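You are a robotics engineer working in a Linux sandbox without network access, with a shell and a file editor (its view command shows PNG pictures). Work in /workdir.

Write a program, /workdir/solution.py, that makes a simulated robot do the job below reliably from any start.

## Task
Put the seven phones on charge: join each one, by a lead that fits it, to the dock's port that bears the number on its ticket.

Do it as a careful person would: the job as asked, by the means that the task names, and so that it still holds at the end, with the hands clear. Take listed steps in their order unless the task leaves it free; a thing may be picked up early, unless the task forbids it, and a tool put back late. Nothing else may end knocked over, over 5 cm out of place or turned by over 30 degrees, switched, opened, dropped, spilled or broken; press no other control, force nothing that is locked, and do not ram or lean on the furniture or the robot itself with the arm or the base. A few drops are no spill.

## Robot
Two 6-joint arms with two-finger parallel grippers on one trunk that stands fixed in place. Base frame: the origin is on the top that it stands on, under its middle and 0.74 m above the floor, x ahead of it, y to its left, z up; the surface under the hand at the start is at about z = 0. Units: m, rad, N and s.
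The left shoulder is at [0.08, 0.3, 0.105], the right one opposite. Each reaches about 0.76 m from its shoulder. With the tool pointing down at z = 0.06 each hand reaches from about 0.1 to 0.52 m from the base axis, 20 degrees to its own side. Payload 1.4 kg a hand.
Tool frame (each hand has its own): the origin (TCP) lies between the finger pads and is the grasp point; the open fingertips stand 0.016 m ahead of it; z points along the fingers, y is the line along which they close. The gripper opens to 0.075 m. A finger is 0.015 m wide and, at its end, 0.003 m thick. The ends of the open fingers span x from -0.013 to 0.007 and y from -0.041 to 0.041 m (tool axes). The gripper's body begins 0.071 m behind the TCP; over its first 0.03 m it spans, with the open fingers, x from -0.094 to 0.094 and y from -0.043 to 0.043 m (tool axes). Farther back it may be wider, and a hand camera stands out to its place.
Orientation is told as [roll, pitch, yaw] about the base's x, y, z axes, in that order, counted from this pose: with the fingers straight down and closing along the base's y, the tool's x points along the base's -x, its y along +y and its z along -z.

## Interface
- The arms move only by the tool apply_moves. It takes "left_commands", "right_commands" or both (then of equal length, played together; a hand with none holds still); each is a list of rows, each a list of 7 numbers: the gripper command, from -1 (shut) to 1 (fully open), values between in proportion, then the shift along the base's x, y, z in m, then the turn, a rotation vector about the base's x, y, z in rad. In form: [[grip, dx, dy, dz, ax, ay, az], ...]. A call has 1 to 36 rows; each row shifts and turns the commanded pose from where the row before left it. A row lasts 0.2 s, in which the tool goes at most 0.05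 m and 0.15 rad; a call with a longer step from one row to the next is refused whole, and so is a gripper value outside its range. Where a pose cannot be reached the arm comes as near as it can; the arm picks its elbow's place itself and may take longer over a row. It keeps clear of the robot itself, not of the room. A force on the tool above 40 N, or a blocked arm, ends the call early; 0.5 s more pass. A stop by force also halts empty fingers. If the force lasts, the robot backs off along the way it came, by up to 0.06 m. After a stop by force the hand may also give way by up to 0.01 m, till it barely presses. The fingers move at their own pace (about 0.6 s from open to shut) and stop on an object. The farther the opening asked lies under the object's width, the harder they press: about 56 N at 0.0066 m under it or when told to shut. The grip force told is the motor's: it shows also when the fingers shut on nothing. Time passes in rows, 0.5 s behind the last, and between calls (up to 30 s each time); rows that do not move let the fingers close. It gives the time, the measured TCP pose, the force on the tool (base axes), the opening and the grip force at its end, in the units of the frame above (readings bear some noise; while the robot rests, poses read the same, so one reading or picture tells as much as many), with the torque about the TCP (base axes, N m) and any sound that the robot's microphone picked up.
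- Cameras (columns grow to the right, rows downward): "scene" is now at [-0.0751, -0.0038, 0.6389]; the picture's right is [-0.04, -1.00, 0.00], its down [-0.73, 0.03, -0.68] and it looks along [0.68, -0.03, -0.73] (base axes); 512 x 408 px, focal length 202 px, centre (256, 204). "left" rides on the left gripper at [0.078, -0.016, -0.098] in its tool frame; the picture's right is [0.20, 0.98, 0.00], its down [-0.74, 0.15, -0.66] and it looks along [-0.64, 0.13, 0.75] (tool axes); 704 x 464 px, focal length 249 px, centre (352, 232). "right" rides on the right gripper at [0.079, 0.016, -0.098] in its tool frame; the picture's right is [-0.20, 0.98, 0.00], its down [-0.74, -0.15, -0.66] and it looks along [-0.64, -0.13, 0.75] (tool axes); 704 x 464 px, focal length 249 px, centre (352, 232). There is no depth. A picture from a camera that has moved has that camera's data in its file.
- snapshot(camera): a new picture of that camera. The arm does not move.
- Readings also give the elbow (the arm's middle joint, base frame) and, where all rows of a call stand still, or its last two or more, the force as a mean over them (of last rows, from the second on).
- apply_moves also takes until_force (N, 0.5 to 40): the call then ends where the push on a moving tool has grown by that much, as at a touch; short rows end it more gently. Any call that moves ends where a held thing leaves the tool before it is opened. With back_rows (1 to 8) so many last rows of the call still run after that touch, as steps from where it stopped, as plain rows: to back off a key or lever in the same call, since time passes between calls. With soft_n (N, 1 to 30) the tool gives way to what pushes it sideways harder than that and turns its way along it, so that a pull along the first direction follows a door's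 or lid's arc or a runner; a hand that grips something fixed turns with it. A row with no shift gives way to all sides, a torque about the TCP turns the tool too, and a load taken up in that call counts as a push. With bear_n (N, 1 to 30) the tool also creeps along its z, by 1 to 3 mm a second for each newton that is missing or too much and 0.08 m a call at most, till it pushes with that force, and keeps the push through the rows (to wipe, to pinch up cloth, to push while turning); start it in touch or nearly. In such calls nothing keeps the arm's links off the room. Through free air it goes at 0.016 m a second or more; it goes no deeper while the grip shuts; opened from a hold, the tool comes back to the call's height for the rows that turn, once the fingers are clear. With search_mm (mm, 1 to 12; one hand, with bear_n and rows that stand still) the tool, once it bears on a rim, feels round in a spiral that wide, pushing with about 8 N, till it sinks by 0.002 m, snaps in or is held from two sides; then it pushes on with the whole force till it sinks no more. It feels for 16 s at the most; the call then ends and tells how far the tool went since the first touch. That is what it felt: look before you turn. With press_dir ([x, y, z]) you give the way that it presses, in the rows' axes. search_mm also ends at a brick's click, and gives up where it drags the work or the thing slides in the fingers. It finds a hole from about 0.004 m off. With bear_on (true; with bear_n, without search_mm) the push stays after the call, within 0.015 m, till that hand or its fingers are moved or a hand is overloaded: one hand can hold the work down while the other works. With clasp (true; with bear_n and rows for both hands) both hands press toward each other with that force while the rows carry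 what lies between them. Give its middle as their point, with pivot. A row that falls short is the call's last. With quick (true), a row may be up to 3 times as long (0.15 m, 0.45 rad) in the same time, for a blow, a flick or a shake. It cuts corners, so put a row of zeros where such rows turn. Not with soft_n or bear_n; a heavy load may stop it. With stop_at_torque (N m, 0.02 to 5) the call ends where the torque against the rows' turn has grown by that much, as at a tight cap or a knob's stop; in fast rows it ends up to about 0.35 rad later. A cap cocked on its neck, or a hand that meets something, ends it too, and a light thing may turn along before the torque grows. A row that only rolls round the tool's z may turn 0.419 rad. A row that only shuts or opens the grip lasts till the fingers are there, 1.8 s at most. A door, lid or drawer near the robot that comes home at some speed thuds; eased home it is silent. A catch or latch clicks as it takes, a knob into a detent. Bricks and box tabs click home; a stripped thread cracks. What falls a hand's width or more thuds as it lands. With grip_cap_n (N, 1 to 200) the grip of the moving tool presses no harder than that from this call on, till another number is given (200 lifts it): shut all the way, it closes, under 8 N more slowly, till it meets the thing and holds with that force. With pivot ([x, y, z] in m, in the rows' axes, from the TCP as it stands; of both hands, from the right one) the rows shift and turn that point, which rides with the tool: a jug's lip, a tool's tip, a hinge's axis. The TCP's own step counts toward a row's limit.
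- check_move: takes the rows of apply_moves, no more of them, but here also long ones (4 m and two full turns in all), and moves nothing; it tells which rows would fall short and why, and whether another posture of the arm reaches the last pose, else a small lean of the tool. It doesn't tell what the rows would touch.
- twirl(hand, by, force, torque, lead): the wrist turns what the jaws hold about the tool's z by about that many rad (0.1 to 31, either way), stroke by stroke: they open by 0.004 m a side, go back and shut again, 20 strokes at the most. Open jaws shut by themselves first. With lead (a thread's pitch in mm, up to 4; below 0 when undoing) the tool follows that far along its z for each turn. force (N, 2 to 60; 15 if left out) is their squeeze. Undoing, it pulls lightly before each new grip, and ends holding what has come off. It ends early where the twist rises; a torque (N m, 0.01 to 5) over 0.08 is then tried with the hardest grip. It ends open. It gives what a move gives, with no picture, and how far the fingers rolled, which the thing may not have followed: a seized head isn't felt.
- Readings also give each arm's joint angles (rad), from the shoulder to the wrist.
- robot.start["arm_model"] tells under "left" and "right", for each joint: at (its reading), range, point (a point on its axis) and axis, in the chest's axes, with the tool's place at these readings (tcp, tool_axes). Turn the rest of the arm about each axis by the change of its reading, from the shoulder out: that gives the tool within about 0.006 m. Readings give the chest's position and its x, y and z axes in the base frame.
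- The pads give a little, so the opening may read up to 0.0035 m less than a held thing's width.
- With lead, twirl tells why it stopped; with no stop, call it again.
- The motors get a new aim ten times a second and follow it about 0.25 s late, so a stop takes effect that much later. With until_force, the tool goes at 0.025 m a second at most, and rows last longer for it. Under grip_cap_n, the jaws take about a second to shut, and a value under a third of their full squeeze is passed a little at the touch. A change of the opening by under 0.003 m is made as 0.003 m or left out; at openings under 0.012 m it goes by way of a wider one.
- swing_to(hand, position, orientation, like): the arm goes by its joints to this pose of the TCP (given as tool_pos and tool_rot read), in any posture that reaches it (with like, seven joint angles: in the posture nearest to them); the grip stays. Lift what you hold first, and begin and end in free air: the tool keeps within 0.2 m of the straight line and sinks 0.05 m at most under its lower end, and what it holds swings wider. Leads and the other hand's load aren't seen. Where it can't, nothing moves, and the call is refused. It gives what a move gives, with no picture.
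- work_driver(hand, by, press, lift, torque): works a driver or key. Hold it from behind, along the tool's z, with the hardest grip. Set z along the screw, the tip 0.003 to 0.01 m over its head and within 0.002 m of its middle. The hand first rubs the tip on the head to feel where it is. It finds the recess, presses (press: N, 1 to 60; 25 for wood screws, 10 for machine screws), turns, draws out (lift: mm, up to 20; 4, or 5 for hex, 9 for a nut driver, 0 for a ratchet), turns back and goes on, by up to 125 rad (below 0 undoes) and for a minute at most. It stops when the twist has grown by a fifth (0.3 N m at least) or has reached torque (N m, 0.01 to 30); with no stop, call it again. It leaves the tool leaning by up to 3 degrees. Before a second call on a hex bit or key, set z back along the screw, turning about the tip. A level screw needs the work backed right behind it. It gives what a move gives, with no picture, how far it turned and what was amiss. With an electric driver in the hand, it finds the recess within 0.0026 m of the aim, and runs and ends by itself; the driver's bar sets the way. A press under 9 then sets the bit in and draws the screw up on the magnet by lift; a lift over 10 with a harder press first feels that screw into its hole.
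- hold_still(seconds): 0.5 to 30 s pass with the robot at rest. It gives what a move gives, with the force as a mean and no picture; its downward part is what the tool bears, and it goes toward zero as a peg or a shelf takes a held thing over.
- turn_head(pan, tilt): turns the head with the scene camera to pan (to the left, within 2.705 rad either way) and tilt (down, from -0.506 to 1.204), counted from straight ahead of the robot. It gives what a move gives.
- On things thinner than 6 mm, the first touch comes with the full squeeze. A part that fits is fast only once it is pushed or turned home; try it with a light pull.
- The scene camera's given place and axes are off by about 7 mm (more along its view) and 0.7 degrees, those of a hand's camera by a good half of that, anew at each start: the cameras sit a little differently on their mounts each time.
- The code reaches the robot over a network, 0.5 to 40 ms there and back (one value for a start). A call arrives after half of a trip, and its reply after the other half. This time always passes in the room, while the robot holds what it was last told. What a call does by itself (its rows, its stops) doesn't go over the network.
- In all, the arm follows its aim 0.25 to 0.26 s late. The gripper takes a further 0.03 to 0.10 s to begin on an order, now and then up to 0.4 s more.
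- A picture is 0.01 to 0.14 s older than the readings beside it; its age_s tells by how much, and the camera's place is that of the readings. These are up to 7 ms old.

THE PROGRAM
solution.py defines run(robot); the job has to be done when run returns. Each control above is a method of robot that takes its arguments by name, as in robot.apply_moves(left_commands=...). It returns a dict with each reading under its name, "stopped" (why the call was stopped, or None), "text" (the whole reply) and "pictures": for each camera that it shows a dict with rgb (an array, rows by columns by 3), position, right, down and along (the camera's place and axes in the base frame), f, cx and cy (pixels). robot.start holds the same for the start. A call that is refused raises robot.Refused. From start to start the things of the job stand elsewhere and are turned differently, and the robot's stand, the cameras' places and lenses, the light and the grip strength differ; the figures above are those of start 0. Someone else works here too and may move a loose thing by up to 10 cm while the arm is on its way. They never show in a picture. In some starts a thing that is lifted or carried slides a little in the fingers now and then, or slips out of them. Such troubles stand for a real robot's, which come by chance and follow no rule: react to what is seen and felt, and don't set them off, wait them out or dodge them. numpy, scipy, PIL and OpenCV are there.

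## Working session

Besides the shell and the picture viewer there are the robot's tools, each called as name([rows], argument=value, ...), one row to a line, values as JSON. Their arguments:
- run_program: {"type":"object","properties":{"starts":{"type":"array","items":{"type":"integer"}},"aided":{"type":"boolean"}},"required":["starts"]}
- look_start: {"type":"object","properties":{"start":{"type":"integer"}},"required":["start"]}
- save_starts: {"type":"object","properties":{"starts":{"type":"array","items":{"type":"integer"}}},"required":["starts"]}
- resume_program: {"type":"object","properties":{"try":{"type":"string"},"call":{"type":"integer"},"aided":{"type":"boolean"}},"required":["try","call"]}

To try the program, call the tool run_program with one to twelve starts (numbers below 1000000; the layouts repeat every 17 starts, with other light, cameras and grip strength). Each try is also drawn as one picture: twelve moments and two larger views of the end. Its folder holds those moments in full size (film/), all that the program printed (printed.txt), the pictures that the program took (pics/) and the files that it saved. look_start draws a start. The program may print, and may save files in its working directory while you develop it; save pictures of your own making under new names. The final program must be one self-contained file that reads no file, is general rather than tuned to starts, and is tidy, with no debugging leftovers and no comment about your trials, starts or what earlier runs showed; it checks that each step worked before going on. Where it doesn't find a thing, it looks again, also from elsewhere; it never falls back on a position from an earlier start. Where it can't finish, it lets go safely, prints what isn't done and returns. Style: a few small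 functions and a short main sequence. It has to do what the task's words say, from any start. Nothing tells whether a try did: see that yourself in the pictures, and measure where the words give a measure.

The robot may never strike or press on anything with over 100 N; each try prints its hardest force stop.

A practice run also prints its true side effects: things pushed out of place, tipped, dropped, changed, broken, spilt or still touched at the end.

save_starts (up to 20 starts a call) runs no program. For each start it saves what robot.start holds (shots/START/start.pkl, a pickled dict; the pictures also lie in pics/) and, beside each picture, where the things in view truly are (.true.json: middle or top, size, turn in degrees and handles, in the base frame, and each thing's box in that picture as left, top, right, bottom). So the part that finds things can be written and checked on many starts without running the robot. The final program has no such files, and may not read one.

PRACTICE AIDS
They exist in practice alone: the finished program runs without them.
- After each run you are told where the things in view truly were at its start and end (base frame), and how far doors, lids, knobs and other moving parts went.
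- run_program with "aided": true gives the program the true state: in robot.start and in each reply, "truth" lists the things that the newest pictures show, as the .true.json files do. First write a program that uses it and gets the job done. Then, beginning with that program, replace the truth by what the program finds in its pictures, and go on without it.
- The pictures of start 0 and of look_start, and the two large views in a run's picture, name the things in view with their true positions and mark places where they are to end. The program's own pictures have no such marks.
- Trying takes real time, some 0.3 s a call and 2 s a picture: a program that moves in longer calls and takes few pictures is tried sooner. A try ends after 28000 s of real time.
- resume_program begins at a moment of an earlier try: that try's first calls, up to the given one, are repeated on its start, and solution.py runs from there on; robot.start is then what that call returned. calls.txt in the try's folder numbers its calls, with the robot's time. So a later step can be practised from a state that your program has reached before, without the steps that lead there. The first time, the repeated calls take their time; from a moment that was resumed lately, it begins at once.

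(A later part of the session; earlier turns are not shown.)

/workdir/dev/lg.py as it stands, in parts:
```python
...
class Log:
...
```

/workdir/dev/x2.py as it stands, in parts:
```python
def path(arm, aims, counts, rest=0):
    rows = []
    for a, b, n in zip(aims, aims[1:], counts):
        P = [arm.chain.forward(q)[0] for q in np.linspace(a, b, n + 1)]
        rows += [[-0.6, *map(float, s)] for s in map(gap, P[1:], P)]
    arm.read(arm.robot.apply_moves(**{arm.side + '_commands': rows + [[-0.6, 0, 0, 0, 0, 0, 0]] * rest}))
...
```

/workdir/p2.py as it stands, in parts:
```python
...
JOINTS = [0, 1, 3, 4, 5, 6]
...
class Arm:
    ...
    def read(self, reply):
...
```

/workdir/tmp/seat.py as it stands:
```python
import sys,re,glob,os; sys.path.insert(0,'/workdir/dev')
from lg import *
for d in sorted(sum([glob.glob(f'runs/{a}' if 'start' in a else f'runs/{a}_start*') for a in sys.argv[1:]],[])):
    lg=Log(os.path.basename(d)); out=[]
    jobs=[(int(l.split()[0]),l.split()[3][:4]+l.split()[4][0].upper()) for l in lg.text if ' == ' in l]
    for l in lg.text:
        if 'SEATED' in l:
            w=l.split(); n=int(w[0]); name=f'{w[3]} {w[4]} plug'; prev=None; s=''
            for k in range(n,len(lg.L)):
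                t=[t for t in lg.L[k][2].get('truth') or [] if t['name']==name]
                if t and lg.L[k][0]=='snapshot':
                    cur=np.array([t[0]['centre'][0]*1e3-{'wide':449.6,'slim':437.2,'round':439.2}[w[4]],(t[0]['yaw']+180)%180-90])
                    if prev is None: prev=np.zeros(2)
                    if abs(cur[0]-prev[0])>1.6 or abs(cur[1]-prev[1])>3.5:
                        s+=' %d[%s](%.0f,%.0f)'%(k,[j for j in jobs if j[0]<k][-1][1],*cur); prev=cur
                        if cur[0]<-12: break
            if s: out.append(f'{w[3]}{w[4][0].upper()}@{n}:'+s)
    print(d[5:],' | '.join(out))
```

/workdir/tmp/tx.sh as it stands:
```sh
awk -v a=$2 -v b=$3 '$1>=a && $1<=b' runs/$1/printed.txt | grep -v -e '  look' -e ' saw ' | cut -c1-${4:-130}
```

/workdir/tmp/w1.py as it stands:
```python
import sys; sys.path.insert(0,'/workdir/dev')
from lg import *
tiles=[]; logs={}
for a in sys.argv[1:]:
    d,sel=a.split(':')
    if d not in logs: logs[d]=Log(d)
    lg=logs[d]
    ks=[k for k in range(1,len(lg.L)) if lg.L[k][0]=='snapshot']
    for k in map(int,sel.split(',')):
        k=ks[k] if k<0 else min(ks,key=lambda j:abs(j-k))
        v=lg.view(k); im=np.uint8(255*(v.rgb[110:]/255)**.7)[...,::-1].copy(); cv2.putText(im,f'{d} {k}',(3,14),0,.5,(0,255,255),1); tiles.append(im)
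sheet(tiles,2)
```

run_program(starts=[0,1,2,4,6,9,12,16], aided=true)

```text
start 0: the program ran to its end; ended at 1400 s after 803 calls; force stops 1, the hardest at 47 N; side effects: none; picture: runs/022_start0/film.png
truly, at the start (base frame, m): white dock lead middle [0.201, 0.233, 0.002]; white wide plug middle [0.306, 0.244, 0.004], turned -95.0 degrees; white slim plug middle [0.303, 0.205, 0.004], turned -95.0 degrees; red dock lead middle [0.295, 0.15, 0.002]; red wide plug middle [0.392, 0.191, 0.004], turned -75.0 degrees; red slim plug middle [0.402, 0.152, 0.004], turned -78.0 degrees; grey dock lead middle [0.301, 0.078, 0.002]; grey wide plug middle [0.402, 0.095, 0.004], turned -88.0 degrees; grey round plug middle [0.409, 0.058, 0.005], turned -96.0 degrees; blue dock lead middle [0.285, -0.004, 0.003]; blue wide plug middle [0.389, 0.017, 0.004], turned -90.0 degrees; blue slim plug middle [0.39, -0.023, 0.004], turned -90.0 degrees; black dock lead middle [0.235, -0.04, 0.002]; black wide plug middle [0.336, -0.009, 0.004], turned -84.0 degrees; yellow dock lead middle [0.279, -0.236, 0.003]; yellow wide plug middle [0.359, -0.172, 0.004], turned -71.0 degrees
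truly, at the end (base frame, m): white dock lead middle [0.347, 0.234, 0.024]; white wide plug middle [0.45, 0.298, 0.022], turned -90.0 degrees; white slim plug middle [0.437, 0.166, 0.064], turned -90.0 degrees; red dock lead middle [0.347, 0.22, 0.025]; red wide plug middle [0.45, 0.21, 0.022], turned -90.0 degrees; red slim plug middle [0.437, 0.254, 0.064], turned -90.0 degrees; grey dock lead middle [0.292, 0.066, 0.002]; grey wide plug middle [0.39, 0.08, 0.004], turned -94.0 degrees; grey round plug middle [0.403, 0.059, 0.005], turned -88.0 degrees; blue dock lead middle [0.346, 0.056, 0.024]; blue wide plug middle [0.45, 0.122, 0.022], turned -90.0 degrees; blue slim plug middle [0.437, -0.01, 0.065], turned -90.0 degrees; black dock lead middle [0.262, 0.014, 0.003]; black wide plug middle [0.382, 0.033, 0.004], turned -91.0 degrees; black slim plug middle [0.344, -0.05, 0.004], turned -102.0 degrees; yellow dock lead middle [0.349, -0.187, 0.021]

start 1: the program ran to its end; ended at 1324 s after 1033 calls; force stops 0; side effects: none; picture: runs/022_start1/film.png
truly, at the start (base frame, m): white dock lead middle [0.325, 0.306, 0.002]; white wide plug middle [0.426, 0.275, 0.004], turned -119.0 degrees; white slim plug middle [0.408, 0.239, 0.004], turned -119.0 degrees; red dock lead middle [0.308, 0.2, 0.002]; red wide plug middle [0.413, 0.195, 0.004], turned -104.0 degrees; red slim plug middle [0.404, 0.156, 0.004], turned -104.0 degrees; grey dock lead middle [0.24, -0.051, 0.002]; grey wide plug middle [0.321, 0.018, 0.004], turned -61.0 degrees; blue dock lead middle [0.333, -0.101, 0.003]; blue wide plug middle [0.409, -0.028, 0.004], turned -62.0 degrees; blue slim plug middle [0.429, -0.063, 0.004], turned -62.0 degrees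; black dock lead middle [0.238, -0.138, 0.002]; black wide plug middle [0.342, -0.116, 0.004], turned -89.0 degrees; black slim plug middle [0.343, -0.156, 0.004], turned -89.0 degrees; yellow dock lead middle [0.318, -0.208, 0.002]; yellow wide plug middle [0.424, -0.214, 0.004], turned -104.0 degrees
truly, at the end (base frame, m): white dock lead middle [0.348, 0.187, 0.022]; white wide plug middle [0.45, 0.248, 0.022], turned -90.0 degrees; red dock lead middle [0.346, 0.186, 0.024]; red wide plug middle [0.45, 0.16, 0.022], turned -90.0 degrees; red slim plug middle [0.437, 0.204, 0.065], turned -90.0 degrees; grey dock lead middle [0.358, -0.042, 0.025]; grey wide plug middle [0.45, -0.104, 0.022], turned -90.0 degrees; grey round plug middle [0.439, 0.028, 0.066], turned -90.0 degrees; blue dock lead middle [0.349, 0.004, 0.02]; blue wide plug middle [0.45, 0.072, 0.022], turned -90.0 degrees; blue slim plug middle [0.437, -0.06, 0.064], turned -91.0 degrees; black dock lead middle [0.355, -0.218, 0.033]; black wide plug middle [0.45, -0.28, 0.022], turned -90.0 degrees; black slim plug middle [0.437, -0.148, 0.064], turned -90.0 degrees; yellow dock lead middle [0.343, -0.21, 0.023]; yellow wide plug middle [0.45, -0.192, 0.022], turned -90.0 degrees

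start 2: the program ran to its end; ended at 1318 s after 1015 calls; force stops 1, the hardest at 40 N; side effects: none; picture: runs/022_start2/film.png
truly, at the start (base frame, m): white dock lead middle [0.251, 0.224, 0.003]; white wide plug middle [0.334, 0.286, 0.004], turned -64.0 degrees; white slim plug middle [0.355, 0.252, 0.004], turned -68.0 degrees; red dock lead middle [0.244, 0.172, 0.003]; red wide plug middle [0.349, 0.177, 0.004], turned -96.0 degrees; red slim plug middle [0.346, 0.138, 0.004], turned -99.0 degrees; grey dock lead middle [0.318, 0.073, 0.002]; grey wide plug middle [0.421, 0.096, 0.004], turned -89.0 degrees; grey round plug middle [0.424, 0.056, 0.005], turned -89.0 degrees; blue dock lead middle [0.265, -0.01, 0.002]; blue wide plug middle [0.364, 0.027, 0.004], turned -80.0 degrees; black dock lead middle [0.328, 0.023, 0.007]; black wide plug middle [0.423, -0.017, 0.004], turned -123.0 degrees; black slim plug middle [0.402, -0.051, 0.004], turned -123.0 degrees; yellow dock lead middle [0.28, -0.131, 0.002]; yellow wide plug middle [0.377, -0.173, 0.004], turned -124.0 degrees
truly, at the end (base frame, m): white dock lead middle [0.347, 0.241, 0.027]; white wide plug middle [0.45, 0.298, 0.022], turned -90.0 degrees; red dock lead middle [0.347, 0.22, 0.03]; red wide plug middle [0.45, 0.21, 0.022], turned -90.0 degrees; red slim plug middle [0.437, 0.254, 0.064], turned -90.0 degrees; grey dock lead middle [0.36, 0.015, 0.026]; grey wide plug middle [0.45, -0.054, 0.022], turned -90.0 degrees; grey round plug middle [0.439, 0.078, 0.066], turned -90.0 degrees; blue dock lead middle [0.348, 0.057, 0.022]; blue wide plug middle [0.45, 0.122, 0.022], turned -90.0 degrees; blue slim plug middle [0.437, -0.01, 0.064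], turned -90.0 degrees; black dock lead middle [0.346, -0.169, 0.028]; black wide plug middle [0.45, -0.23, 0.022], turned 90.0 degrees; black slim plug middle [0.437, -0.098, 0.064], turned 90.0 degrees; yellow dock lead middle [0.343, -0.164, 0.024]; yellow wide plug middle [0.45, -0.142, 0.022], turned -90.0 degrees

start 4: the program ran to its end; ended at 1317 s after 1141 calls; force stops 1, the hardest at 42 N; side effects: none; picture: runs/022_start4/film.png
truly, at the start (base frame, m): white dock lead middle [0.202, 0.233, 0.002]; white wide plug middle [0.305, 0.257, 0.004], turned -88.0 degrees; white slim plug middle [0.307, 0.218, 0.004], turned -88.0 degrees; red dock lead middle [0.315, 0.184, 0.002]; red wide plug middle [0.418, 0.209, 0.004], turned -87.0 degrees; red slim plug middle [0.421, 0.169, 0.004], turned -87.0 degrees; grey dock lead middle [0.293, 0.089, 0.002]; grey wide plug middle [0.399, 0.087, 0.004], turned -102.0 degrees; grey round plug middle [0.393, 0.048, 0.005], turned -102.0 degrees; blue dock lead middle [0.273, -0.058, 0.004]; blue wide plug middle [0.346, 0.02, 0.004], turned -56.0 degrees; black dock lead middle [0.309, -0.062, 0.002]; black wide plug middle [0.413, -0.086, 0.004], turned -114.0 degrees; black slim plug middle [0.397, -0.122, 0.004], turned -111.0 degrees; yellow dock lead middle [0.236, -0.228, 0.002]; yellow wide plug middle [0.323, -0.168, 0.004], turned -66.0 degrees
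truly, at the end (base frame, m): white dock lead middle [0.346, 0.234, 0.024]; white wide plug middle [0.45, 0.298, 0.022], turned -90.0 degrees; red dock lead middle [0.347, 0.223, 0.025]; red wide plug middle [0.45, 0.21, 0.022], turned -90.0 degrees; red slim plug middle [0.437, 0.254, 0.064], turned -93.0 degrees; grey dock lead middle [0.345, 0.002, 0.008]; grey wide plug middle [0.45, -0.054, 0.022], turned -90.0 degrees; grey round plug middle [0.409, 0.08, 0.005], turned -63.0 degrees; blue dock lead middle [0.348, 0.048, 0.02]; blue wide plug middle [0.449, 0.121, 0.022], turned -87.0 degrees; blue slim plug middle [0.436, -0.01, 0.063], turned -88.0 degrees; black dock lead middle [0.336, -0.191, 0.02]; black wide plug middle [0.449, -0.23, 0.022], turned -90.0 degrees; black slim plug middle [0.39, -0.101, 0.006], turned -77.0 degrees; yellow dock lead middle [0.344, -0.168, 0.022]; yellow wide plug middle [0.449, -0.142, 0.022], turned -90.0 degrees

start 6: the program ran to its end; ended at 1284 s after 1044 calls; force stops 0; side effects: none; picture: runs/022_start6/film.png
truly, at the start (base frame, m): white dock lead middle [0.22, 0.177, 0.002]; white wide plug middle [0.322, 0.206, 0.004], turned -86.0 degrees; white slim plug middle [0.326, 0.166, 0.004], turned -86.0 degrees; red dock lead middle [0.309, 0.178, 0.005]; red wide plug middle [0.413, 0.187, 0.004], turned -96.0 degrees; red slim plug middle [0.409, 0.147, 0.004], turned -96.0 degrees; grey dock lead middle [0.315, 0.044, 0.003]; grey wide plug middle [0.42, 0.063, 0.004], turned -92.0 degrees; blue dock lead middle [0.261, 0.025, 0.003]; blue wide plug middle [0.355, -0.014, 0.005], turned -127.0 degrees; blue slim plug middle [0.35, -0.034, 0.004], turned -114.0 degrees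; black dock lead middle [0.248, -0.086, 0.002]; black wide plug middle [0.353, -0.077, 0.004], turned -96.0 degrees; black slim plug middle [0.35, -0.117, 0.004], turned -96.0 degrees; yellow dock lead middle [0.311, -0.217, 0.002]; yellow wide plug middle [0.411, -0.181, 0.004], turned -81.0 degrees
truly, at the end (base frame, m): white dock lead middle [0.349, 0.241, 0.026]; white wide plug middle [0.45, 0.298, 0.022], turned -90.0 degrees; white slim plug middle [0.437, 0.166, 0.064], turned -90.0 degrees; red dock lead middle [0.351, 0.24, 0.025]; red wide plug middle [0.449, 0.21, 0.022], turned -90.0 degrees; red slim plug middle [0.437, 0.254, 0.065], turned -90.0 degrees; grey dock lead middle [0.363, 0.021, 0.027]; grey wide plug middle [0.449, -0.054, 0.022], turned -90.0 degrees; grey round plug middle [0.439, 0.078, 0.067], turned -90.0 degrees; blue dock lead middle [0.35, 0.059, 0.019]; blue wide plug middle [0.45, 0.122, 0.022], turned -90.0 degrees; blue slim plug middle [0.437, -0.01, 0.064], turned -90.0 degrees; black dock lead middle [0.355, -0.169, 0.035]; black wide plug middle [0.45, -0.23, 0.022], turned -90.0 degrees; black slim plug middle [0.437, -0.098, 0.065], turned -90.0 degrees; yellow dock lead middle [0.343, -0.16, 0.023]

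start 9: the program ran to its end; ended at 1336 s after 942 calls; force stops 0; side effects: none; picture: runs/022_start9/film.png
truly, at the start (base frame, m): white dock lead middle [0.246, 0.172, 0.002]; white wide plug middle [0.349, 0.201, 0.004], turned -86.0 degrees; white slim plug middle [0.352, 0.161, 0.004], turned -86.0 degrees; red dock lead middle [0.254, 0.093, 0.002]; red wide plug middle [0.359, 0.078, 0.004], turned -109.0 degrees; red slim plug middle [0.346, 0.039, 0.004], turned -110.0 degrees; grey dock lead middle [0.32, 0.095, 0.003]; grey wide plug middle [0.426, 0.092, 0.004], turned -104.0 degrees; grey round plug middle [0.419, 0.052, 0.005], turned -101.0 degrees; blue dock lead middle [0.255, -0.084, 0.002]; blue wide plug middle [0.36, -0.096, 0.004], turned -108.0 degrees; blue slim plug middle [0.349, -0.134, 0.004], turned -108.0 degrees; black dock lead middle [0.324, -0.244, 0.003]; black wide plug middle [0.411, -0.189, 0.004], turned -72.0 degrees; black slim plug middle [0.431, -0.225, 0.004], turned -73.0 degrees; yellow dock lead middle [0.233, -0.206, 0.002]
truly, at the end (base frame, m): white dock lead middle [0.347, 0.133, 0.023]; white wide plug middle [0.45, 0.198, 0.022], turned -90.0 degrees; white slim plug middle [0.437, 0.066, 0.064], turned -90.0 degrees; red dock lead middle [0.362, 0.092, 0.034]; red wide plug middle [0.449, 0.11, 0.022], turned -92.0 degrees; red slim plug middle [0.437, 0.154, 0.065], turned -90.0 degrees; grey dock lead middle [0.333, -0.035, 0.021]; grey wide plug middle [0.329, -0.154, 0.009], turned -150.0 degrees; grey round plug middle [0.38, -0.101, 0.005], turned -59.0 degrees; blue dock lead middle [0.349, -0.029, 0.041]; blue wide plug middle [0.45, 0.022, 0.022], turned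 -90.0 degrees; blue slim plug middle [0.437, -0.11, 0.064], turned -90.0 degrees; black dock lead middle [0.346, -0.265, 0.028]; black wide plug middle [0.45, -0.33, 0.022], turned 90.0 degrees; black slim plug middle [0.437, -0.198, 0.064], turned 89.0 degrees; yellow dock lead middle [0.345, -0.254, 0.021]

start 12: the program ran to its end; ended at 1075 s after 886 calls; force stops 1, the hardest at 40 N; side effects: none; picture: runs/022_start12/film.png
truly, at the start (base frame, m): white dock lead middle [0.178, 0.137, 0.002]; white wide plug middle [0.282, 0.159, 0.004], turned -89.0 degrees; white slim plug middle [0.283, 0.119, 0.004], turned -89.0 degrees; red dock lead middle [0.322, 0.258, 0.002]; red wide plug middle [0.42, 0.22, 0.004], turned -123.0 degrees; red slim plug middle [0.399, 0.185, 0.004], turned -123.0 degrees; grey dock lead middle [0.251, 0.019, 0.002]; grey wide plug middle [0.356, 0.032, 0.004], turned -94.0 degrees; blue dock lead middle [0.32, 0.012, 0.006]; blue wide plug middle [0.424, 0.019, 0.004], turned -97.0 degrees; blue slim plug middle [0.42, -0.021, 0.004], turned -97.0 degrees; black dock lead middle [0.257, -0.057, 0.002]; black wide plug middle [0.363, -0.058, 0.004], turned -102.0 degrees; black slim plug middle [0.356, -0.098, 0.004], turned -102.0 degrees; yellow dock lead middle [0.283, -0.228, 0.002]; yellow wide plug middle [0.382, -0.189, 0.004], turned -80.0 degrees
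truly, at the end (base frame, m): white dock lead middle [0.346, 0.234, 0.025]; white wide plug middle [0.449, 0.21, 0.022], turned -91.0 degrees; white slim plug middle [0.437, 0.254, 0.064], turned -90.0 degrees; red dock lead middle [0.347, 0.232, 0.024]; red wide plug middle [0.45, 0.298, 0.022], turned -90.0 degrees; grey dock lead middle [0.359, 0.018, 0.025]; grey wide plug middle [0.45, -0.054, 0.022], turned -90.0 degrees; grey round plug middle [0.439, 0.078, 0.067], turned -90.0 degrees; blue dock lead middle [0.351, 0.055, 0.025]; blue wide plug middle [0.45, 0.122, 0.022], turned -90.0 degrees; blue slim plug middle [0.437, -0.01, 0.064], turned -90.0 degrees; black dock lead middle [0.355, -0.168, 0.034]; black wide plug middle [0.45, -0.23, 0.022], turned -90.0 degrees; black slim plug middle [0.437, -0.098, 0.064], turned -90.0 degrees; yellow dock lead middle [0.343, -0.16, 0.023]; yellow wide plug middle [0.45, -0.142, 0.022], turned -90.0 degrees

start 16: the program ran to its end; ended at 1192 s after 972 calls; force stops 0; side effects: none; picture: runs/022_start16/film.png
truly, at the start (base frame, m): white dock lead middle [0.249, 0.28, 0.002]; white wide plug middle [0.351, 0.251, 0.004], turned -117.0 degrees; white slim plug middle [0.333, 0.215, 0.004], turned -117.0 degrees; red dock lead middle [0.321, 0.197, 0.002]; red wide plug middle [0.427, 0.209, 0.004], turned -122.0 degrees; red slim plug middle [0.406, 0.175, 0.004], turned -122.0 degrees; grey dock lead middle [0.305, 0.053, 0.002]; grey wide plug middle [0.403, 0.08, 0.004], turned -76.0 degrees; grey round plug middle [0.415, 0.041, 0.005], turned -76.0 degrees; blue dock lead middle [0.243, 0.013, 0.002]; blue wide plug middle [0.35, 0.028, 0.004], turned -87.0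 degrees; black dock lead middle [0.304, -0.05, 0.003]; black wide plug middle [0.414, -0.059, 0.004], turned -100.0 degrees; black slim plug middle [0.397, -0.094, 0.004], turned -102.0 degrees; yellow dock lead middle [0.317, -0.112, 0.002]; yellow wide plug middle [0.414, -0.149, 0.004], turned -119.0 degrees
truly, at the end (base frame, m): white dock lead middle [0.347, 0.237, 0.024]; white wide plug middle [0.45, 0.298, 0.022], turned -90.0 degrees; red dock lead middle [0.351, 0.22, 0.026]; red wide plug middle [0.45, 0.21, 0.022], turned -90.0 degrees; red slim plug middle [0.437, 0.254, 0.064], turned -90.0 degrees; grey dock lead middle [0.362, 0.016, 0.025]; grey wide plug middle [0.45, -0.054, 0.022], turned -90.0 degrees; grey round plug middle [0.439, 0.078, 0.067], turned -90.0 degrees; blue dock lead middle [0.349, 0.057, 0.02]; blue wide plug middle [0.45, 0.122, 0.022], turned -90.0 degrees; blue slim plug middle [0.437, -0.01, 0.064], turned -90.0 degrees; black dock lead middle [0.355, -0.168, 0.034]; black wide plug middle [0.45, -0.23, 0.022], turned -90.0 degrees; black slim plug middle [0.437, -0.098, 0.064], turned -90.0 degrees; yellow dock lead middle [0.343, -0.16, 0.023]; yellow wide plug middle [0.45, -0.142, 0.022], turned -90.0 degrees
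```

```bash
cd /workdir; python tmp/sum.py 022 -q; python tmp/seat.py 022
```

```text
022_start0 END 8 in 803 1400s 23:whitW(-142,254,-5) !36FORCE w14.8z5.6 p2 OK | 79:whitS(-138,193,-60)P lay-84,263"" | 136:redW(-58,203,15) !166blk p2 OK | 189:redS(-46,160,-10)P lay-84,133 | whitS+ 243:redS(-59,121,-32)y0.4 !278blk p2 OK | 301:greyW(-48,105,2)P lay-88,92 | blueW+ 357:blacW(-113,4,2)Ptug56 lay-121,42 | blueS+ yellW+ 451:yellR(-23,-211,0) SWEEP SWEEP OK | 538:greeS NOTFOUND SWEEP SWEEP"" | 694:greeS NOTFOUND | 702:greeW(-107,-268,-97)y0.4 n3.8 n3.5 n3.5 lay-88,-306 p7
022_start1 END 14 in 1033 1324s 23:whitS(-44,296,-30)P lay-84,178 | whitW+ 81:redS(-47,215,-13)P lay-84,133 | redW+ 136:whitS(-75,108,-55) w0.0z10.0 | 155:whitS(-65,115,-45)y0.4 w11.0z5.8 LAG30 lay-84,177 LAG25 | 183:redS(-28,188,-8)Py0.4 lay-84,131 | 200:whitS(-134,125,-77)tug62 lay-127,176 | 224:whitS(-69,150,-25) w11.0z5.2 LAG36 lay-114,147 LAG30 | whitS+ 287:redS(-33,156,-17)tug52 lay-117,262 | redS+ blueW+ 404:blacW(-125,26,30)Ptug46 lay-111,-43 | 423:blacW(-73,-28,0)P lay-88,-58 | blueS+ yellW+ yellR+ 556:greeS(-72,-297,10)P lay-84,-353 | greeW+ greeS+ 655:blacW(-69,-29,-2) !693blk OK | blacS+ 758:greyW(-149,110,40) w14.6z6.7 lay-88,74 LAG26 | 783:greyW(-134,108,30) LAG23 LAG24 LAG24 LAG26 lay-118,-43 | greyW+ greyR+ cccccccc
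022_start2 END 14 in 1015 1318s 23:whitW(-115,300,25) !37FORCE w14.7z5.2 OK | 71:whitS(-38,247,5)P lay-84,263 | redW+ whitS+ 178:redS(-88,108,-47) w6.2z3.4 lay-84,134 EDGE | 194:redS(-55,128,-23)y0.4 p2 OK | 246:greyW(-29,105,0)P lay-88,88 | 262:blueW(-86,38,8) n4.0/t0.2 n4.5/t0.2 n5.2/t-0.2 lay-88,131 | 287:blueW(-64,130,0) n3.3/t-0.6 OK | 339:blacS(-91,-19,-100)P lay-84,-42 | blueS+ yellW+ yellR+ 479:greeS(-58,-299,13)P lay-84,-352 | greeW+ greeS+ 583:blacW(-20,31,0)tug46 lay-111,-79 | 613:blacW(-66,-85,-40)tug46 lay-156,-55 | blacW+ blacS+ 719:greyW(-61,93,-2) p4 OK | 785:greyR(-34,76,47)y-0.4 !819reach OK | ccccccccccc
022_start4 END 12 in 1141 1317s 23:whitW(-144,267,0) !36FORCE p4 OK | 97:whitS(-134,222,-35)P lay-84,265 | redW+ 151:redS(-32,180,5)P lay-84,134 | whitS+ 208:redS(-58,124,-30)y0.4 !252blk p2 OK | blueW+ blueS+ 333:blacS(-55,-115,-22)P lay-114,-88 | 352:yellW(-127,-154,24) !382blk OK | 387:yellR(-76,-228,-43) !417blk OK | 422:greeS(-51,-282,7)P lay-84,-353 | greeW+ 486:greeS(-36,-371,-15) !520blk p2 OK | 543:blacW(-41,-77,-22) p3 OK | 603:blacS(-88,-96,60)y-0.4 w11.2z5.2 n2.8/t1.5 n2.8/t1.6 n2.8/t0.8 lay-84,-88 p7 | 717:blacS(-62,-83,37) w11.6z3.1 n3.3/t0.3 n3.3/t-1.0 n3.3/t-0.6 lay-84,-87 p7 | 831:blacS(-61,-86,28) n3.5/t-0.8 n3.5/t-0.8 n3.5/t-0.9 lay-84,-89 p7 | 927:blacS(-61,-89,17) w11.6z3.1 n3.8/t-0.5 n3.5/t-1.1 n3.8/t-0.3 lay-84,-87 p7 | 1037:blacS(-65,-86,32) w11.6z2.9 n5.2/t1.3 n5.2/t0.7 n5.2/t1.1 lay-84,-89 | greyW+ 1114:greyR(-22,47,35)tug52y-0.4 lay-117,78
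022_start6 END 14 in 1044 1284s 23:whitW(-127,216,5) LAG29 lay-88,299 LAG24 LAG27 | 50:whitW(-84,299,5) !84blk !106blk !132blk p3 OK | 137:whitS(-100,211,-38)P lay-129,177 LAG22 LAG35 | 163:redS(-52,183,-30)P lay-84,132 | 180:redW(-18,198,-50)tug46 lay-111,220 | 197:redW(-55,195,-37) !229blk OK | 234:redS(-94,169,-38)P lay-84,131 | whitS+ redS+ blueW+ blueS+ 413:blacS(-101,-107,-5)P lay-84,-95 | yellW+ yellR+ 510:greeS(-94,-299,5)P lay-84,-352 | greeW+ greeS+ blacW+ 655:blacS(-79,-92,53)y-0.4 p2 OK | greyW+ 754:greyR(-20,43,20)tug52 lay-117,78 | greyR+ ccc856:credW !868blk | cccccc970:credS !982blk | ccc
022_start9 END 12 in 942 1336s whitW+ 60:greyW(-24,201,-13)P lay-88,90 | 78:whitS(-54,231,-25)P lay-84,264" | 114:whitS(-53,241,-25)P lay-84,266 | 130:redW(-92,187,-17) !168blk p2 OK | 173:greyR(-35,162,2)P lay-129,78 | whitS+ 242:redS(-149,83,-53) w11.1z7.1 lay-84,133 LAG25 | redS+ 311:greyR(-52,101,-35)P lay-84,87 | blueW+ blueS+ 411:blacS(-22,-113,17)P lay-84,-50 | 428:yellR(-130,-101,17)P lay-84,-174 | 446:yellW(-110,-81,0) w15.2z4.9 LAG32 lay-88,-134 LAG24 LAG24 | 474:blacS(-20,-137,2)P w7.5z2.7 | 487:blacS(-21,-139,0)Py0.4 w7.4z3.5 | 502:yellW(-64,-130,-5) n-1.0 !528blk !544blk p2 OK | 549:yellR(-42,-193,-5) !577blk p2 OK | 600:greeS(-41,-296,-13)P lay-114,-265 | 617:greeW(-54,-253,-23) !647blk OK | 652:greeS(-29,-269,40) SWEEP OK | 723:blacW(-25,-131,8) w7.8z3.3 SWEEP | 774:blacW(-26,-128,10)tug46 lay-111,-220 | 796:blacW(-68,-224,-17) !823blk p2 OK | 846:blacS(-69,-61,47)y-0.4 !875blk OK | 880:greyW(-117,39,-83) LAG34 lay-88,-42 | 914:greyW(-83,-47,-40) w0.0z9.9
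022_start12 END 14 in 886 1075s redW+ 68:redS(-58,196,-30)P lay-84,178 | 84:whitW(-167,169,0) !97FORCE OK | redS+ whitS+ blueW+ 253:greyR(-95,2,-8)P lay-84,72 | 271:blueS(-13,33,-30)y0.4 OK | yellW+ yellR+ 386:greeS(-95,-309,-5)P lay-84,-351 | greeW+ greeS+ 487:blacW(-86,-50,-13) !523blk OK | blacS+ greyW+ greyR+ cc680:cwhitW !692blk | ccccccccccc
022_start16 END 14 in 972 1192s whitW+ 62:whitS(-117,221,-28)P lay-84,265 | redW+ 120:redS(-24,190,-10)P w11.1z5.0 lay-84,131 | whitS+ 177:redS(-66,110,-60)y0.4 w0.0z3.9 | redS+ 234:blueW(-100,39,5) w15.3z3.1 LAG22 LAG22 p4 OK | blueS+ yellW+ yellR+ 429:greeS(-57,-301,10)P lay-84,-352 | greeW+ greeS+ blacW+ 583:blacS(-81,-91,55)y-0.4 OK | greyW+ 676:greyR(-30,69,62)tug62y-0.4 lay-127,79 | greyR+ cccccccccccccc
022_start0 
022_start1 
022_start12 
022_start16 redW@116: 137[redS](-1,4) 788[checR](-1,-1)
022_start2 redW@128: 882[checR](-2,-1) 884[checR](0,0)
022_start4 
022_start6 
022_start9 yellowW@545: 886[greyW](-2,-3)
```

```bash
cd /workdir && bash tmp/tx.sh 022_start0 23 42 200; bash tmp/tx.sh 022_start12 90 99 200; python - <<'E'
import sys; sys.path.insert(0,'/workdir/dev')
from lg import *
np.set_printoptions(precision=2)
for d,ks in (('022_start0',range(24,41)),('022_start4',range(24,40))):
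    L=Log(d).L
    for k in ks:
        r=L[k][2]
        if L[k][0]=='apply_moves':
            s='left' if 'left_commands' in L[k][1] else 'right'
            print(d,k,s,np.array(r[s+'_tool_pos'])*1e3,np.array(r[s+'_joint angles'])[JOINTS],r[s+'_wrist_force'],r[s+'_torque'],r['stopped'])
E
python tmp/w1.py 022_start0:79,98,117,136,451,538,702,800
```

```text
23 60s   drawback -0.3 room 27
23 60s == white wide try 0 [-142 254 -5] to [0 308 0] q1.42 ('left', 0, 0.72, 23, True)
30 72s   down [1.1 -1.5 5.5 0. -0.5 -0.3]
32 73s   down [1.8 -1.8 5.2 0. -0.6 -0.5]
35 75s   down [1.9 1.7 5.3 0.5 -0.8 -0.]
36 76s !! left stopped in row 3 (left hand): the force on the tool passed its limit at 47 N (the readings are from after the stop); the commanded pose is now the measured one
38 77s   held [15.9 -1. -32.4 -0.3 41.7 0.4] width 0.0148 tip z 0.0056
39 78s    lag [3.3 -0.8 6.1 -0.1 -0.7 0.]
40 79s    lag [2.3 0.7 4.6 0.1 -0. -0.1]
41 80s    lag [1.5 -0.3 4.2 -0.2 -0.2 -0.2]
42 81s    lag [2.5 0.2 4.4 -0.4 0.1 -0.1]
91 156s   down [0.3 -0.1 4.3 0.2 -0.6 -0.4]
93 158s   down [0.6 -0.1 4.2 0.3 -0.7 -0.5]
96 160s   down [0.9 -1.1 3.9 0.1 -0.8 -0.4]
97 161s !! left stopped in row 1 (left hand): the force on the tool passed its limit at 40 N (the readings are from after the stop); the commanded pose is now the measured one
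98 161s   held [12.7 3.6 -28. 0.6 42.5 -0.2] width 0.015 tip z 0.0043
99 161s    lag [3.9 -3.4 3.7 -0.9 -1. 0.1]
022_start0 24 left [281.6 243.3  64.7] [ 0.3  -0.74  2.68  0.43  1.68  0.18] [0.7, 1.5, 0.0] [0.0, 0.03, 0.01] None
022_start0 26 left [282.5 242.2  38.5] [ 0.3  -0.72  2.79  0.28  1.69  0.18] [-0.5, 0.2, 0.8] [-0.01, 0.02, -0.01] None
022_start0 27 left [282.5 242.4  38.5] [ 0.3  -0.72  2.79  0.28  1.68  0.18] [-0.1, 0.3, 0.3] [0.01, 0.02, -0.01] None
022_start0 29 left [282.6 239.5  27.2] [ 0.32 -0.69  2.83  0.21  1.69  0.18] [-6.2, 2.2, 11.8] [-0.04, 0.15, -0.08] None
022_start0 31 left [281.9 241.1  24.5] [ 0.31 -0.68  2.83  0.21  1.69  0.18] [-14.8, 4.7, 16.5] [-0.07, 0.24, -0.15] None
022_start0 33 left [281.8 243.1  24.6] [ 0.32 -0.68  2.83  0.21  1.71  0.18] [-12.4, 4.8, 16.4] [-0.21, 0.22, -0.21] None
022_start0 34 left [281.3 243.5  24.2] [ 0.31 -0.69  2.84  0.21  1.7   0.18] [-21.4, 6.9, 29.0] [-0.33, 0.3, -0.34] None
022_start0 36 left [282.1 243.6  27.2] [ 0.31 -0.7   2.83  0.22  1.7   0.17] [-1.6, 0.5, 1.4] [-0.02, 0.06, 0.01] stopped in row 3 (left hand): the force on the tool passed its limit at 47 N (the readings are from after the stop); the commanded pose is now the measured one
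022_start0 37 left [282.1 242.8  27.4] [ 0.31 -0.7   2.83  0.22  1.69  0.17] [-0.9, -0.1, 1.1] [0.0, 0.03, 0.01] None
022_start0 39 left [278.2 243.1  36.1] [ 0.31 -0.73  2.8   0.3   1.69  0.18] [1.0, -0.1, -0.3] [-0.03, 0.04, 0.0] None
022_start0 40 left [305.4 260.2  48. ] [ 0.16 -0.5   2.6   0.38  1.59  0.1 ] [-2.3, -0.5, -1.3] [-0.03, -0.07, 0.03] None
022_start4 24 left [282.4 254.6  64.4] [ 0.28 -0.73  2.67  0.45  1.76  0.3 ] [1.2, -0.3, 0.2] [0.01, 0.02, -0.01] None
022_start4 26 left [283.2 251.7  34.4] [ 0.31 -0.69  2.79  0.29  1.78  0.31] [0.7, 0.3, 0.7] [0.0, 0.05, -0.02] None
022_start4 27 left [283.7 252.1  34.8] [ 0.31 -0.69  2.79  0.29  1.78  0.31] [0.1, -0.8, -0.5] [0.0, 0.02, -0.01] None
022_start4 29 left [281.3 254.5  23.8] [ 0.3  -0.69  2.83  0.24  1.78  0.3 ] [-6.7, -0.8, 9.6] [0.19, 0.06, 0.13] None
022_start4 31 left [280.3 254.9  21.4] [ 0.3  -0.68  2.83  0.24  1.78  0.3 ] [-15.9, 0.6, 19.0] [0.24, 0.2, 0.25] None
022_start4 33 left [280.8 253.5  21.7] [ 0.3  -0.67  2.83  0.24  1.78  0.3 ] [-12.3, 1.4, 16.0] [0.17, 0.23, 0.07] None
022_start4 34 left [280.7 254.   21.6] [ 0.29 -0.67  2.83  0.24  1.77  0.3 ] [-18.7, -2.2, 25.9] [0.57, 0.24, 0.44] None
022_start4 36 left [281.  253.4  24. ] [ 0.3  -0.68  2.82  0.25  1.77  0.3 ] [-1.3, -0.4, 1.4] [0.03, 0.07, 0.04] stopped in row 2 (left hand): the force on the tool passed its limit at 42 N (the readings are from after the stop); the commanded pose is now the measured one
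022_start4 37 left [281.6 255.2  24. ] [ 0.29 -0.68  2.82  0.25  1.77  0.3 ] [-1.5, 0.5, 1.3] [0.05, 0.05, 0.02] None
022_start4 39 left [279.4 255.3  34.5] [ 0.29 -0.7   2.78  0.32  1.77  0.3 ] [1.8, 1.0, -2.1] [0.03, -0.07, -0.01] None
```

View /workdir/tmp/a.png

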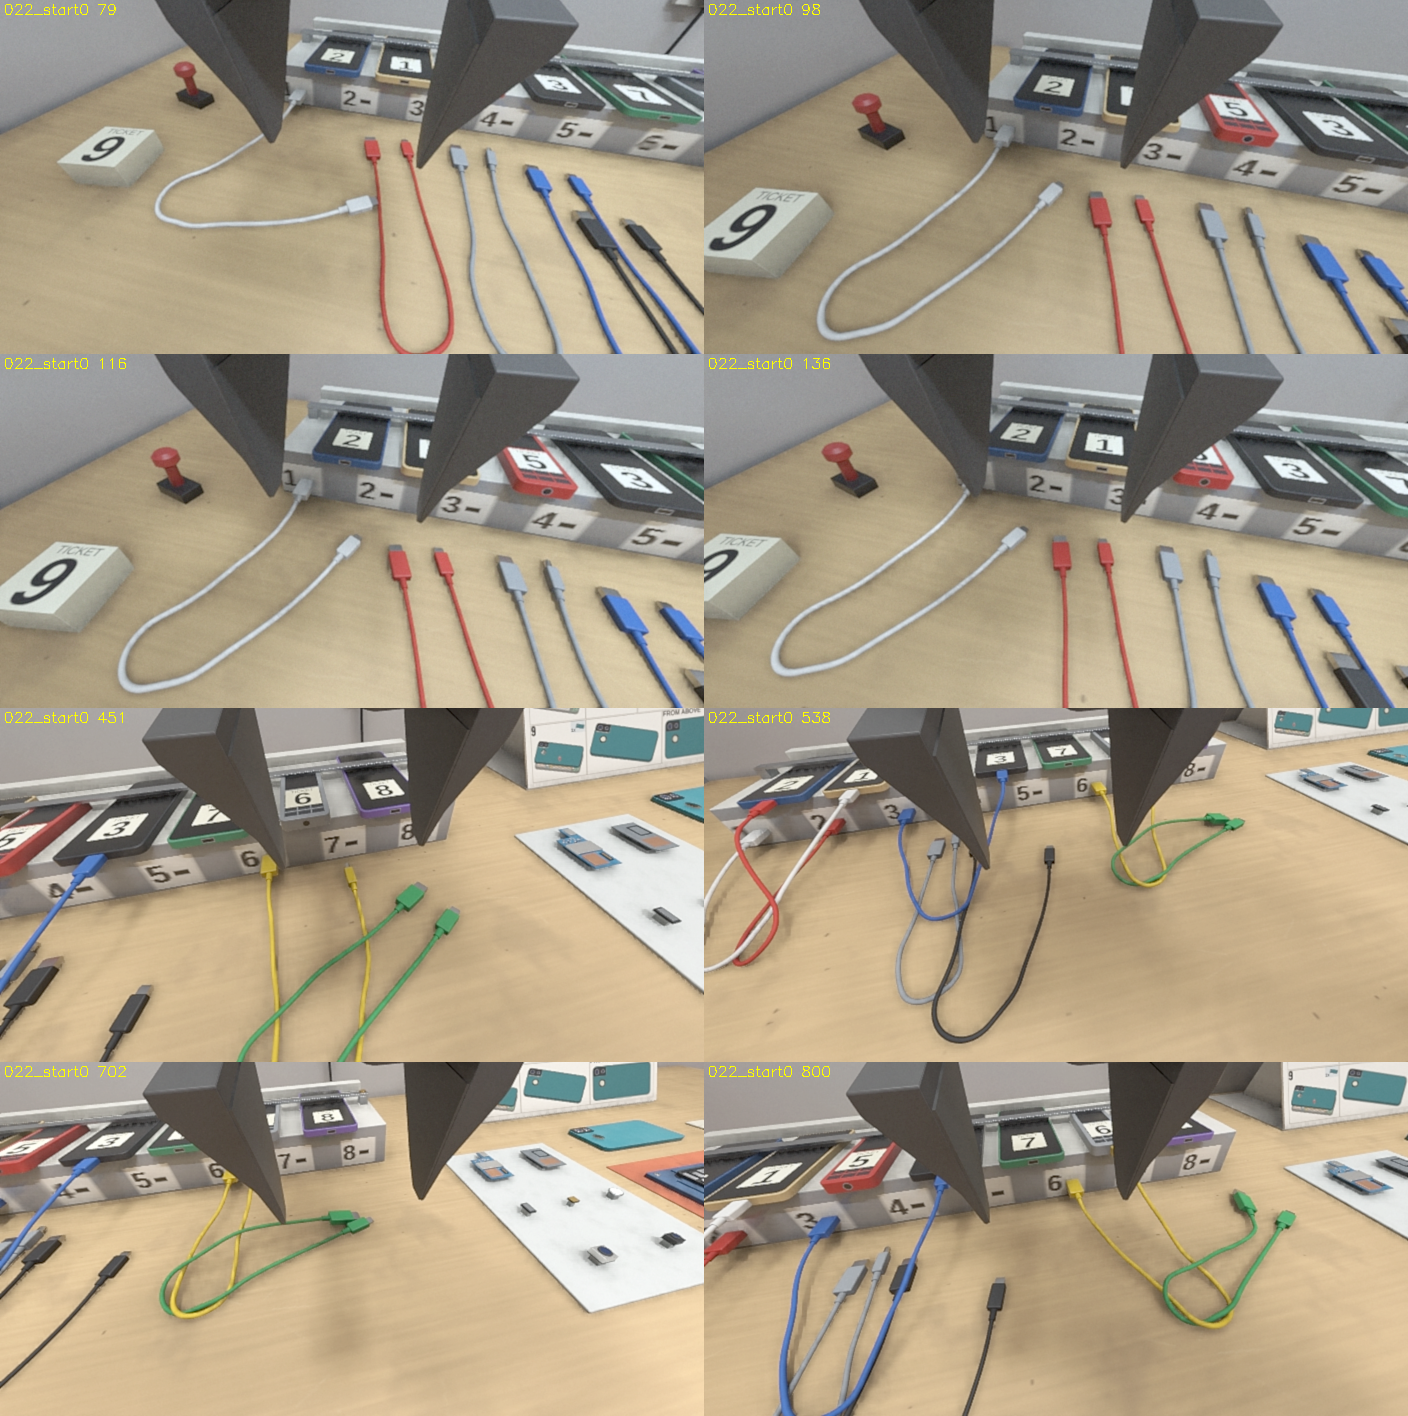

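```bash
cd /workdir && python - <<'E'
import re,glob,sys; sys.path.insert(0,'/workdir/dev')
from lg import *
for d in sorted(glob.glob('runs/022_start*')):
    T=open(d+'/printed.txt').read(); L=Log(d[5:]).L; out=[]
    for part in T.split(' == ')[1:]:
        ls=part.split('\n'); lags=[np.array(re.search(r'\[(.*?)\]',l).group(1).split(),float)[:3] for l in ls if ' lag ' in l]
        downs=[(int(l.split()[0]),float(re.search(r'\[(.*?)\]',l).group(1).split()[2])) for l in ls if ' down ' in l]
        s='left' if 'left' in ls[0] else 'right'
        if len(downs)>1: out.append('/'.join('%.1f:%d'%(z,L[k-1][2][s+'_wrist_force'][2]) for k,z in downs)+'@%.2f'%L[downs[-1][0]-1][2][s+'_joint angles'][3])
        if lags and max(map(norm,lags))>24: print(d[9:],ls[0][:22],len(downs),*[np.int32(l) for l in lags[:7]])
    print('   ',*out)
E
python tmp/w1.py 022_start9:428,446,474,723,880,900,914,-3
```

```text
    5.5:11/5.2:16/5.3:29@2.84
start1 white slim try 1 [-65  3 [ 1  0 13] [13 -7 26] [ 0  0 13] [11 -4 22]
start1 white slim try 3 [-69  3 [ 5 -1 13] [22 -9 26] [ 1 -1 13] [18 -9 21]
start1 grey wide try 0 [-149  3 [ 1  0 12] [19 -6 16]
start1 grey wide try 1 [-134  3 [ 1  1 13] [ 7  8 21] [ 8  7 21] [ 7  8 21] [ 4  8 24] [0 0 4] [ 1 -1  4]
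    9.9:1/9.4:6/9.1:9@2.27 6.8:1/6.5:5/6.2:7@2.28 6.0:2/5.4:6/5.0:7@2.39 7.5:3/7.2:6/6.6:9@2.23 4.5:5/4.4:4/4.4:10@2.16 4.2:1/3.7:3@2.10
    4.3:6/4.2:15/3.9:20@2.65
    5.7:4/5.1:7/3.1:13@2.05 5.0:1/3.6:3@1.79
    4.9:8/4.8:13/5.0:19@2.65 4.1:3/3.0:8@2.39
    4.5:9/4.3:19/4.4:25@2.83 6.3:1/3.1:3@1.87
start6 white wide try 0 [-127 3 [ 4 -1 12] [19 -5 21] [ 3 -1 13] [15 -3 18] [17 -4 20]
start6 white slim park 0 [-10 3 [ 3  0 12] [13 -2 17] [24 -3 25]
    5.8:5/5.1:9/4.3:13@2.69 5.6:5/5.0:8/4.4:12@2.65
start9 red slim try 0 [-149 8 3 [ 0  0 13] [10  0 16] [10 -7 22]
start9 yellow wide try 0 [-11 3 [ 4  2 12] [19  9 23] [ 5  3 12] [17  7 15] [16  7 17]
start9 grey wide try 0 [-117  3 [ 0 -2 13] [ 2 -3 17] [ 3 -5 18] [ 4 -4 18] [ 3 -5 16] [ 14 -19  24] [ 0  0 -5]
    7.6:3/6.7:7/6.3:9@2.29 6.0:4/5.1:8/4.7:12@2.68 8.1:7/5.4:10/4.9:12@2.53 4.7:4/4.5:6/4.0:7@1.95 11.4:6/10.8:12/11.0:18@2.11
```

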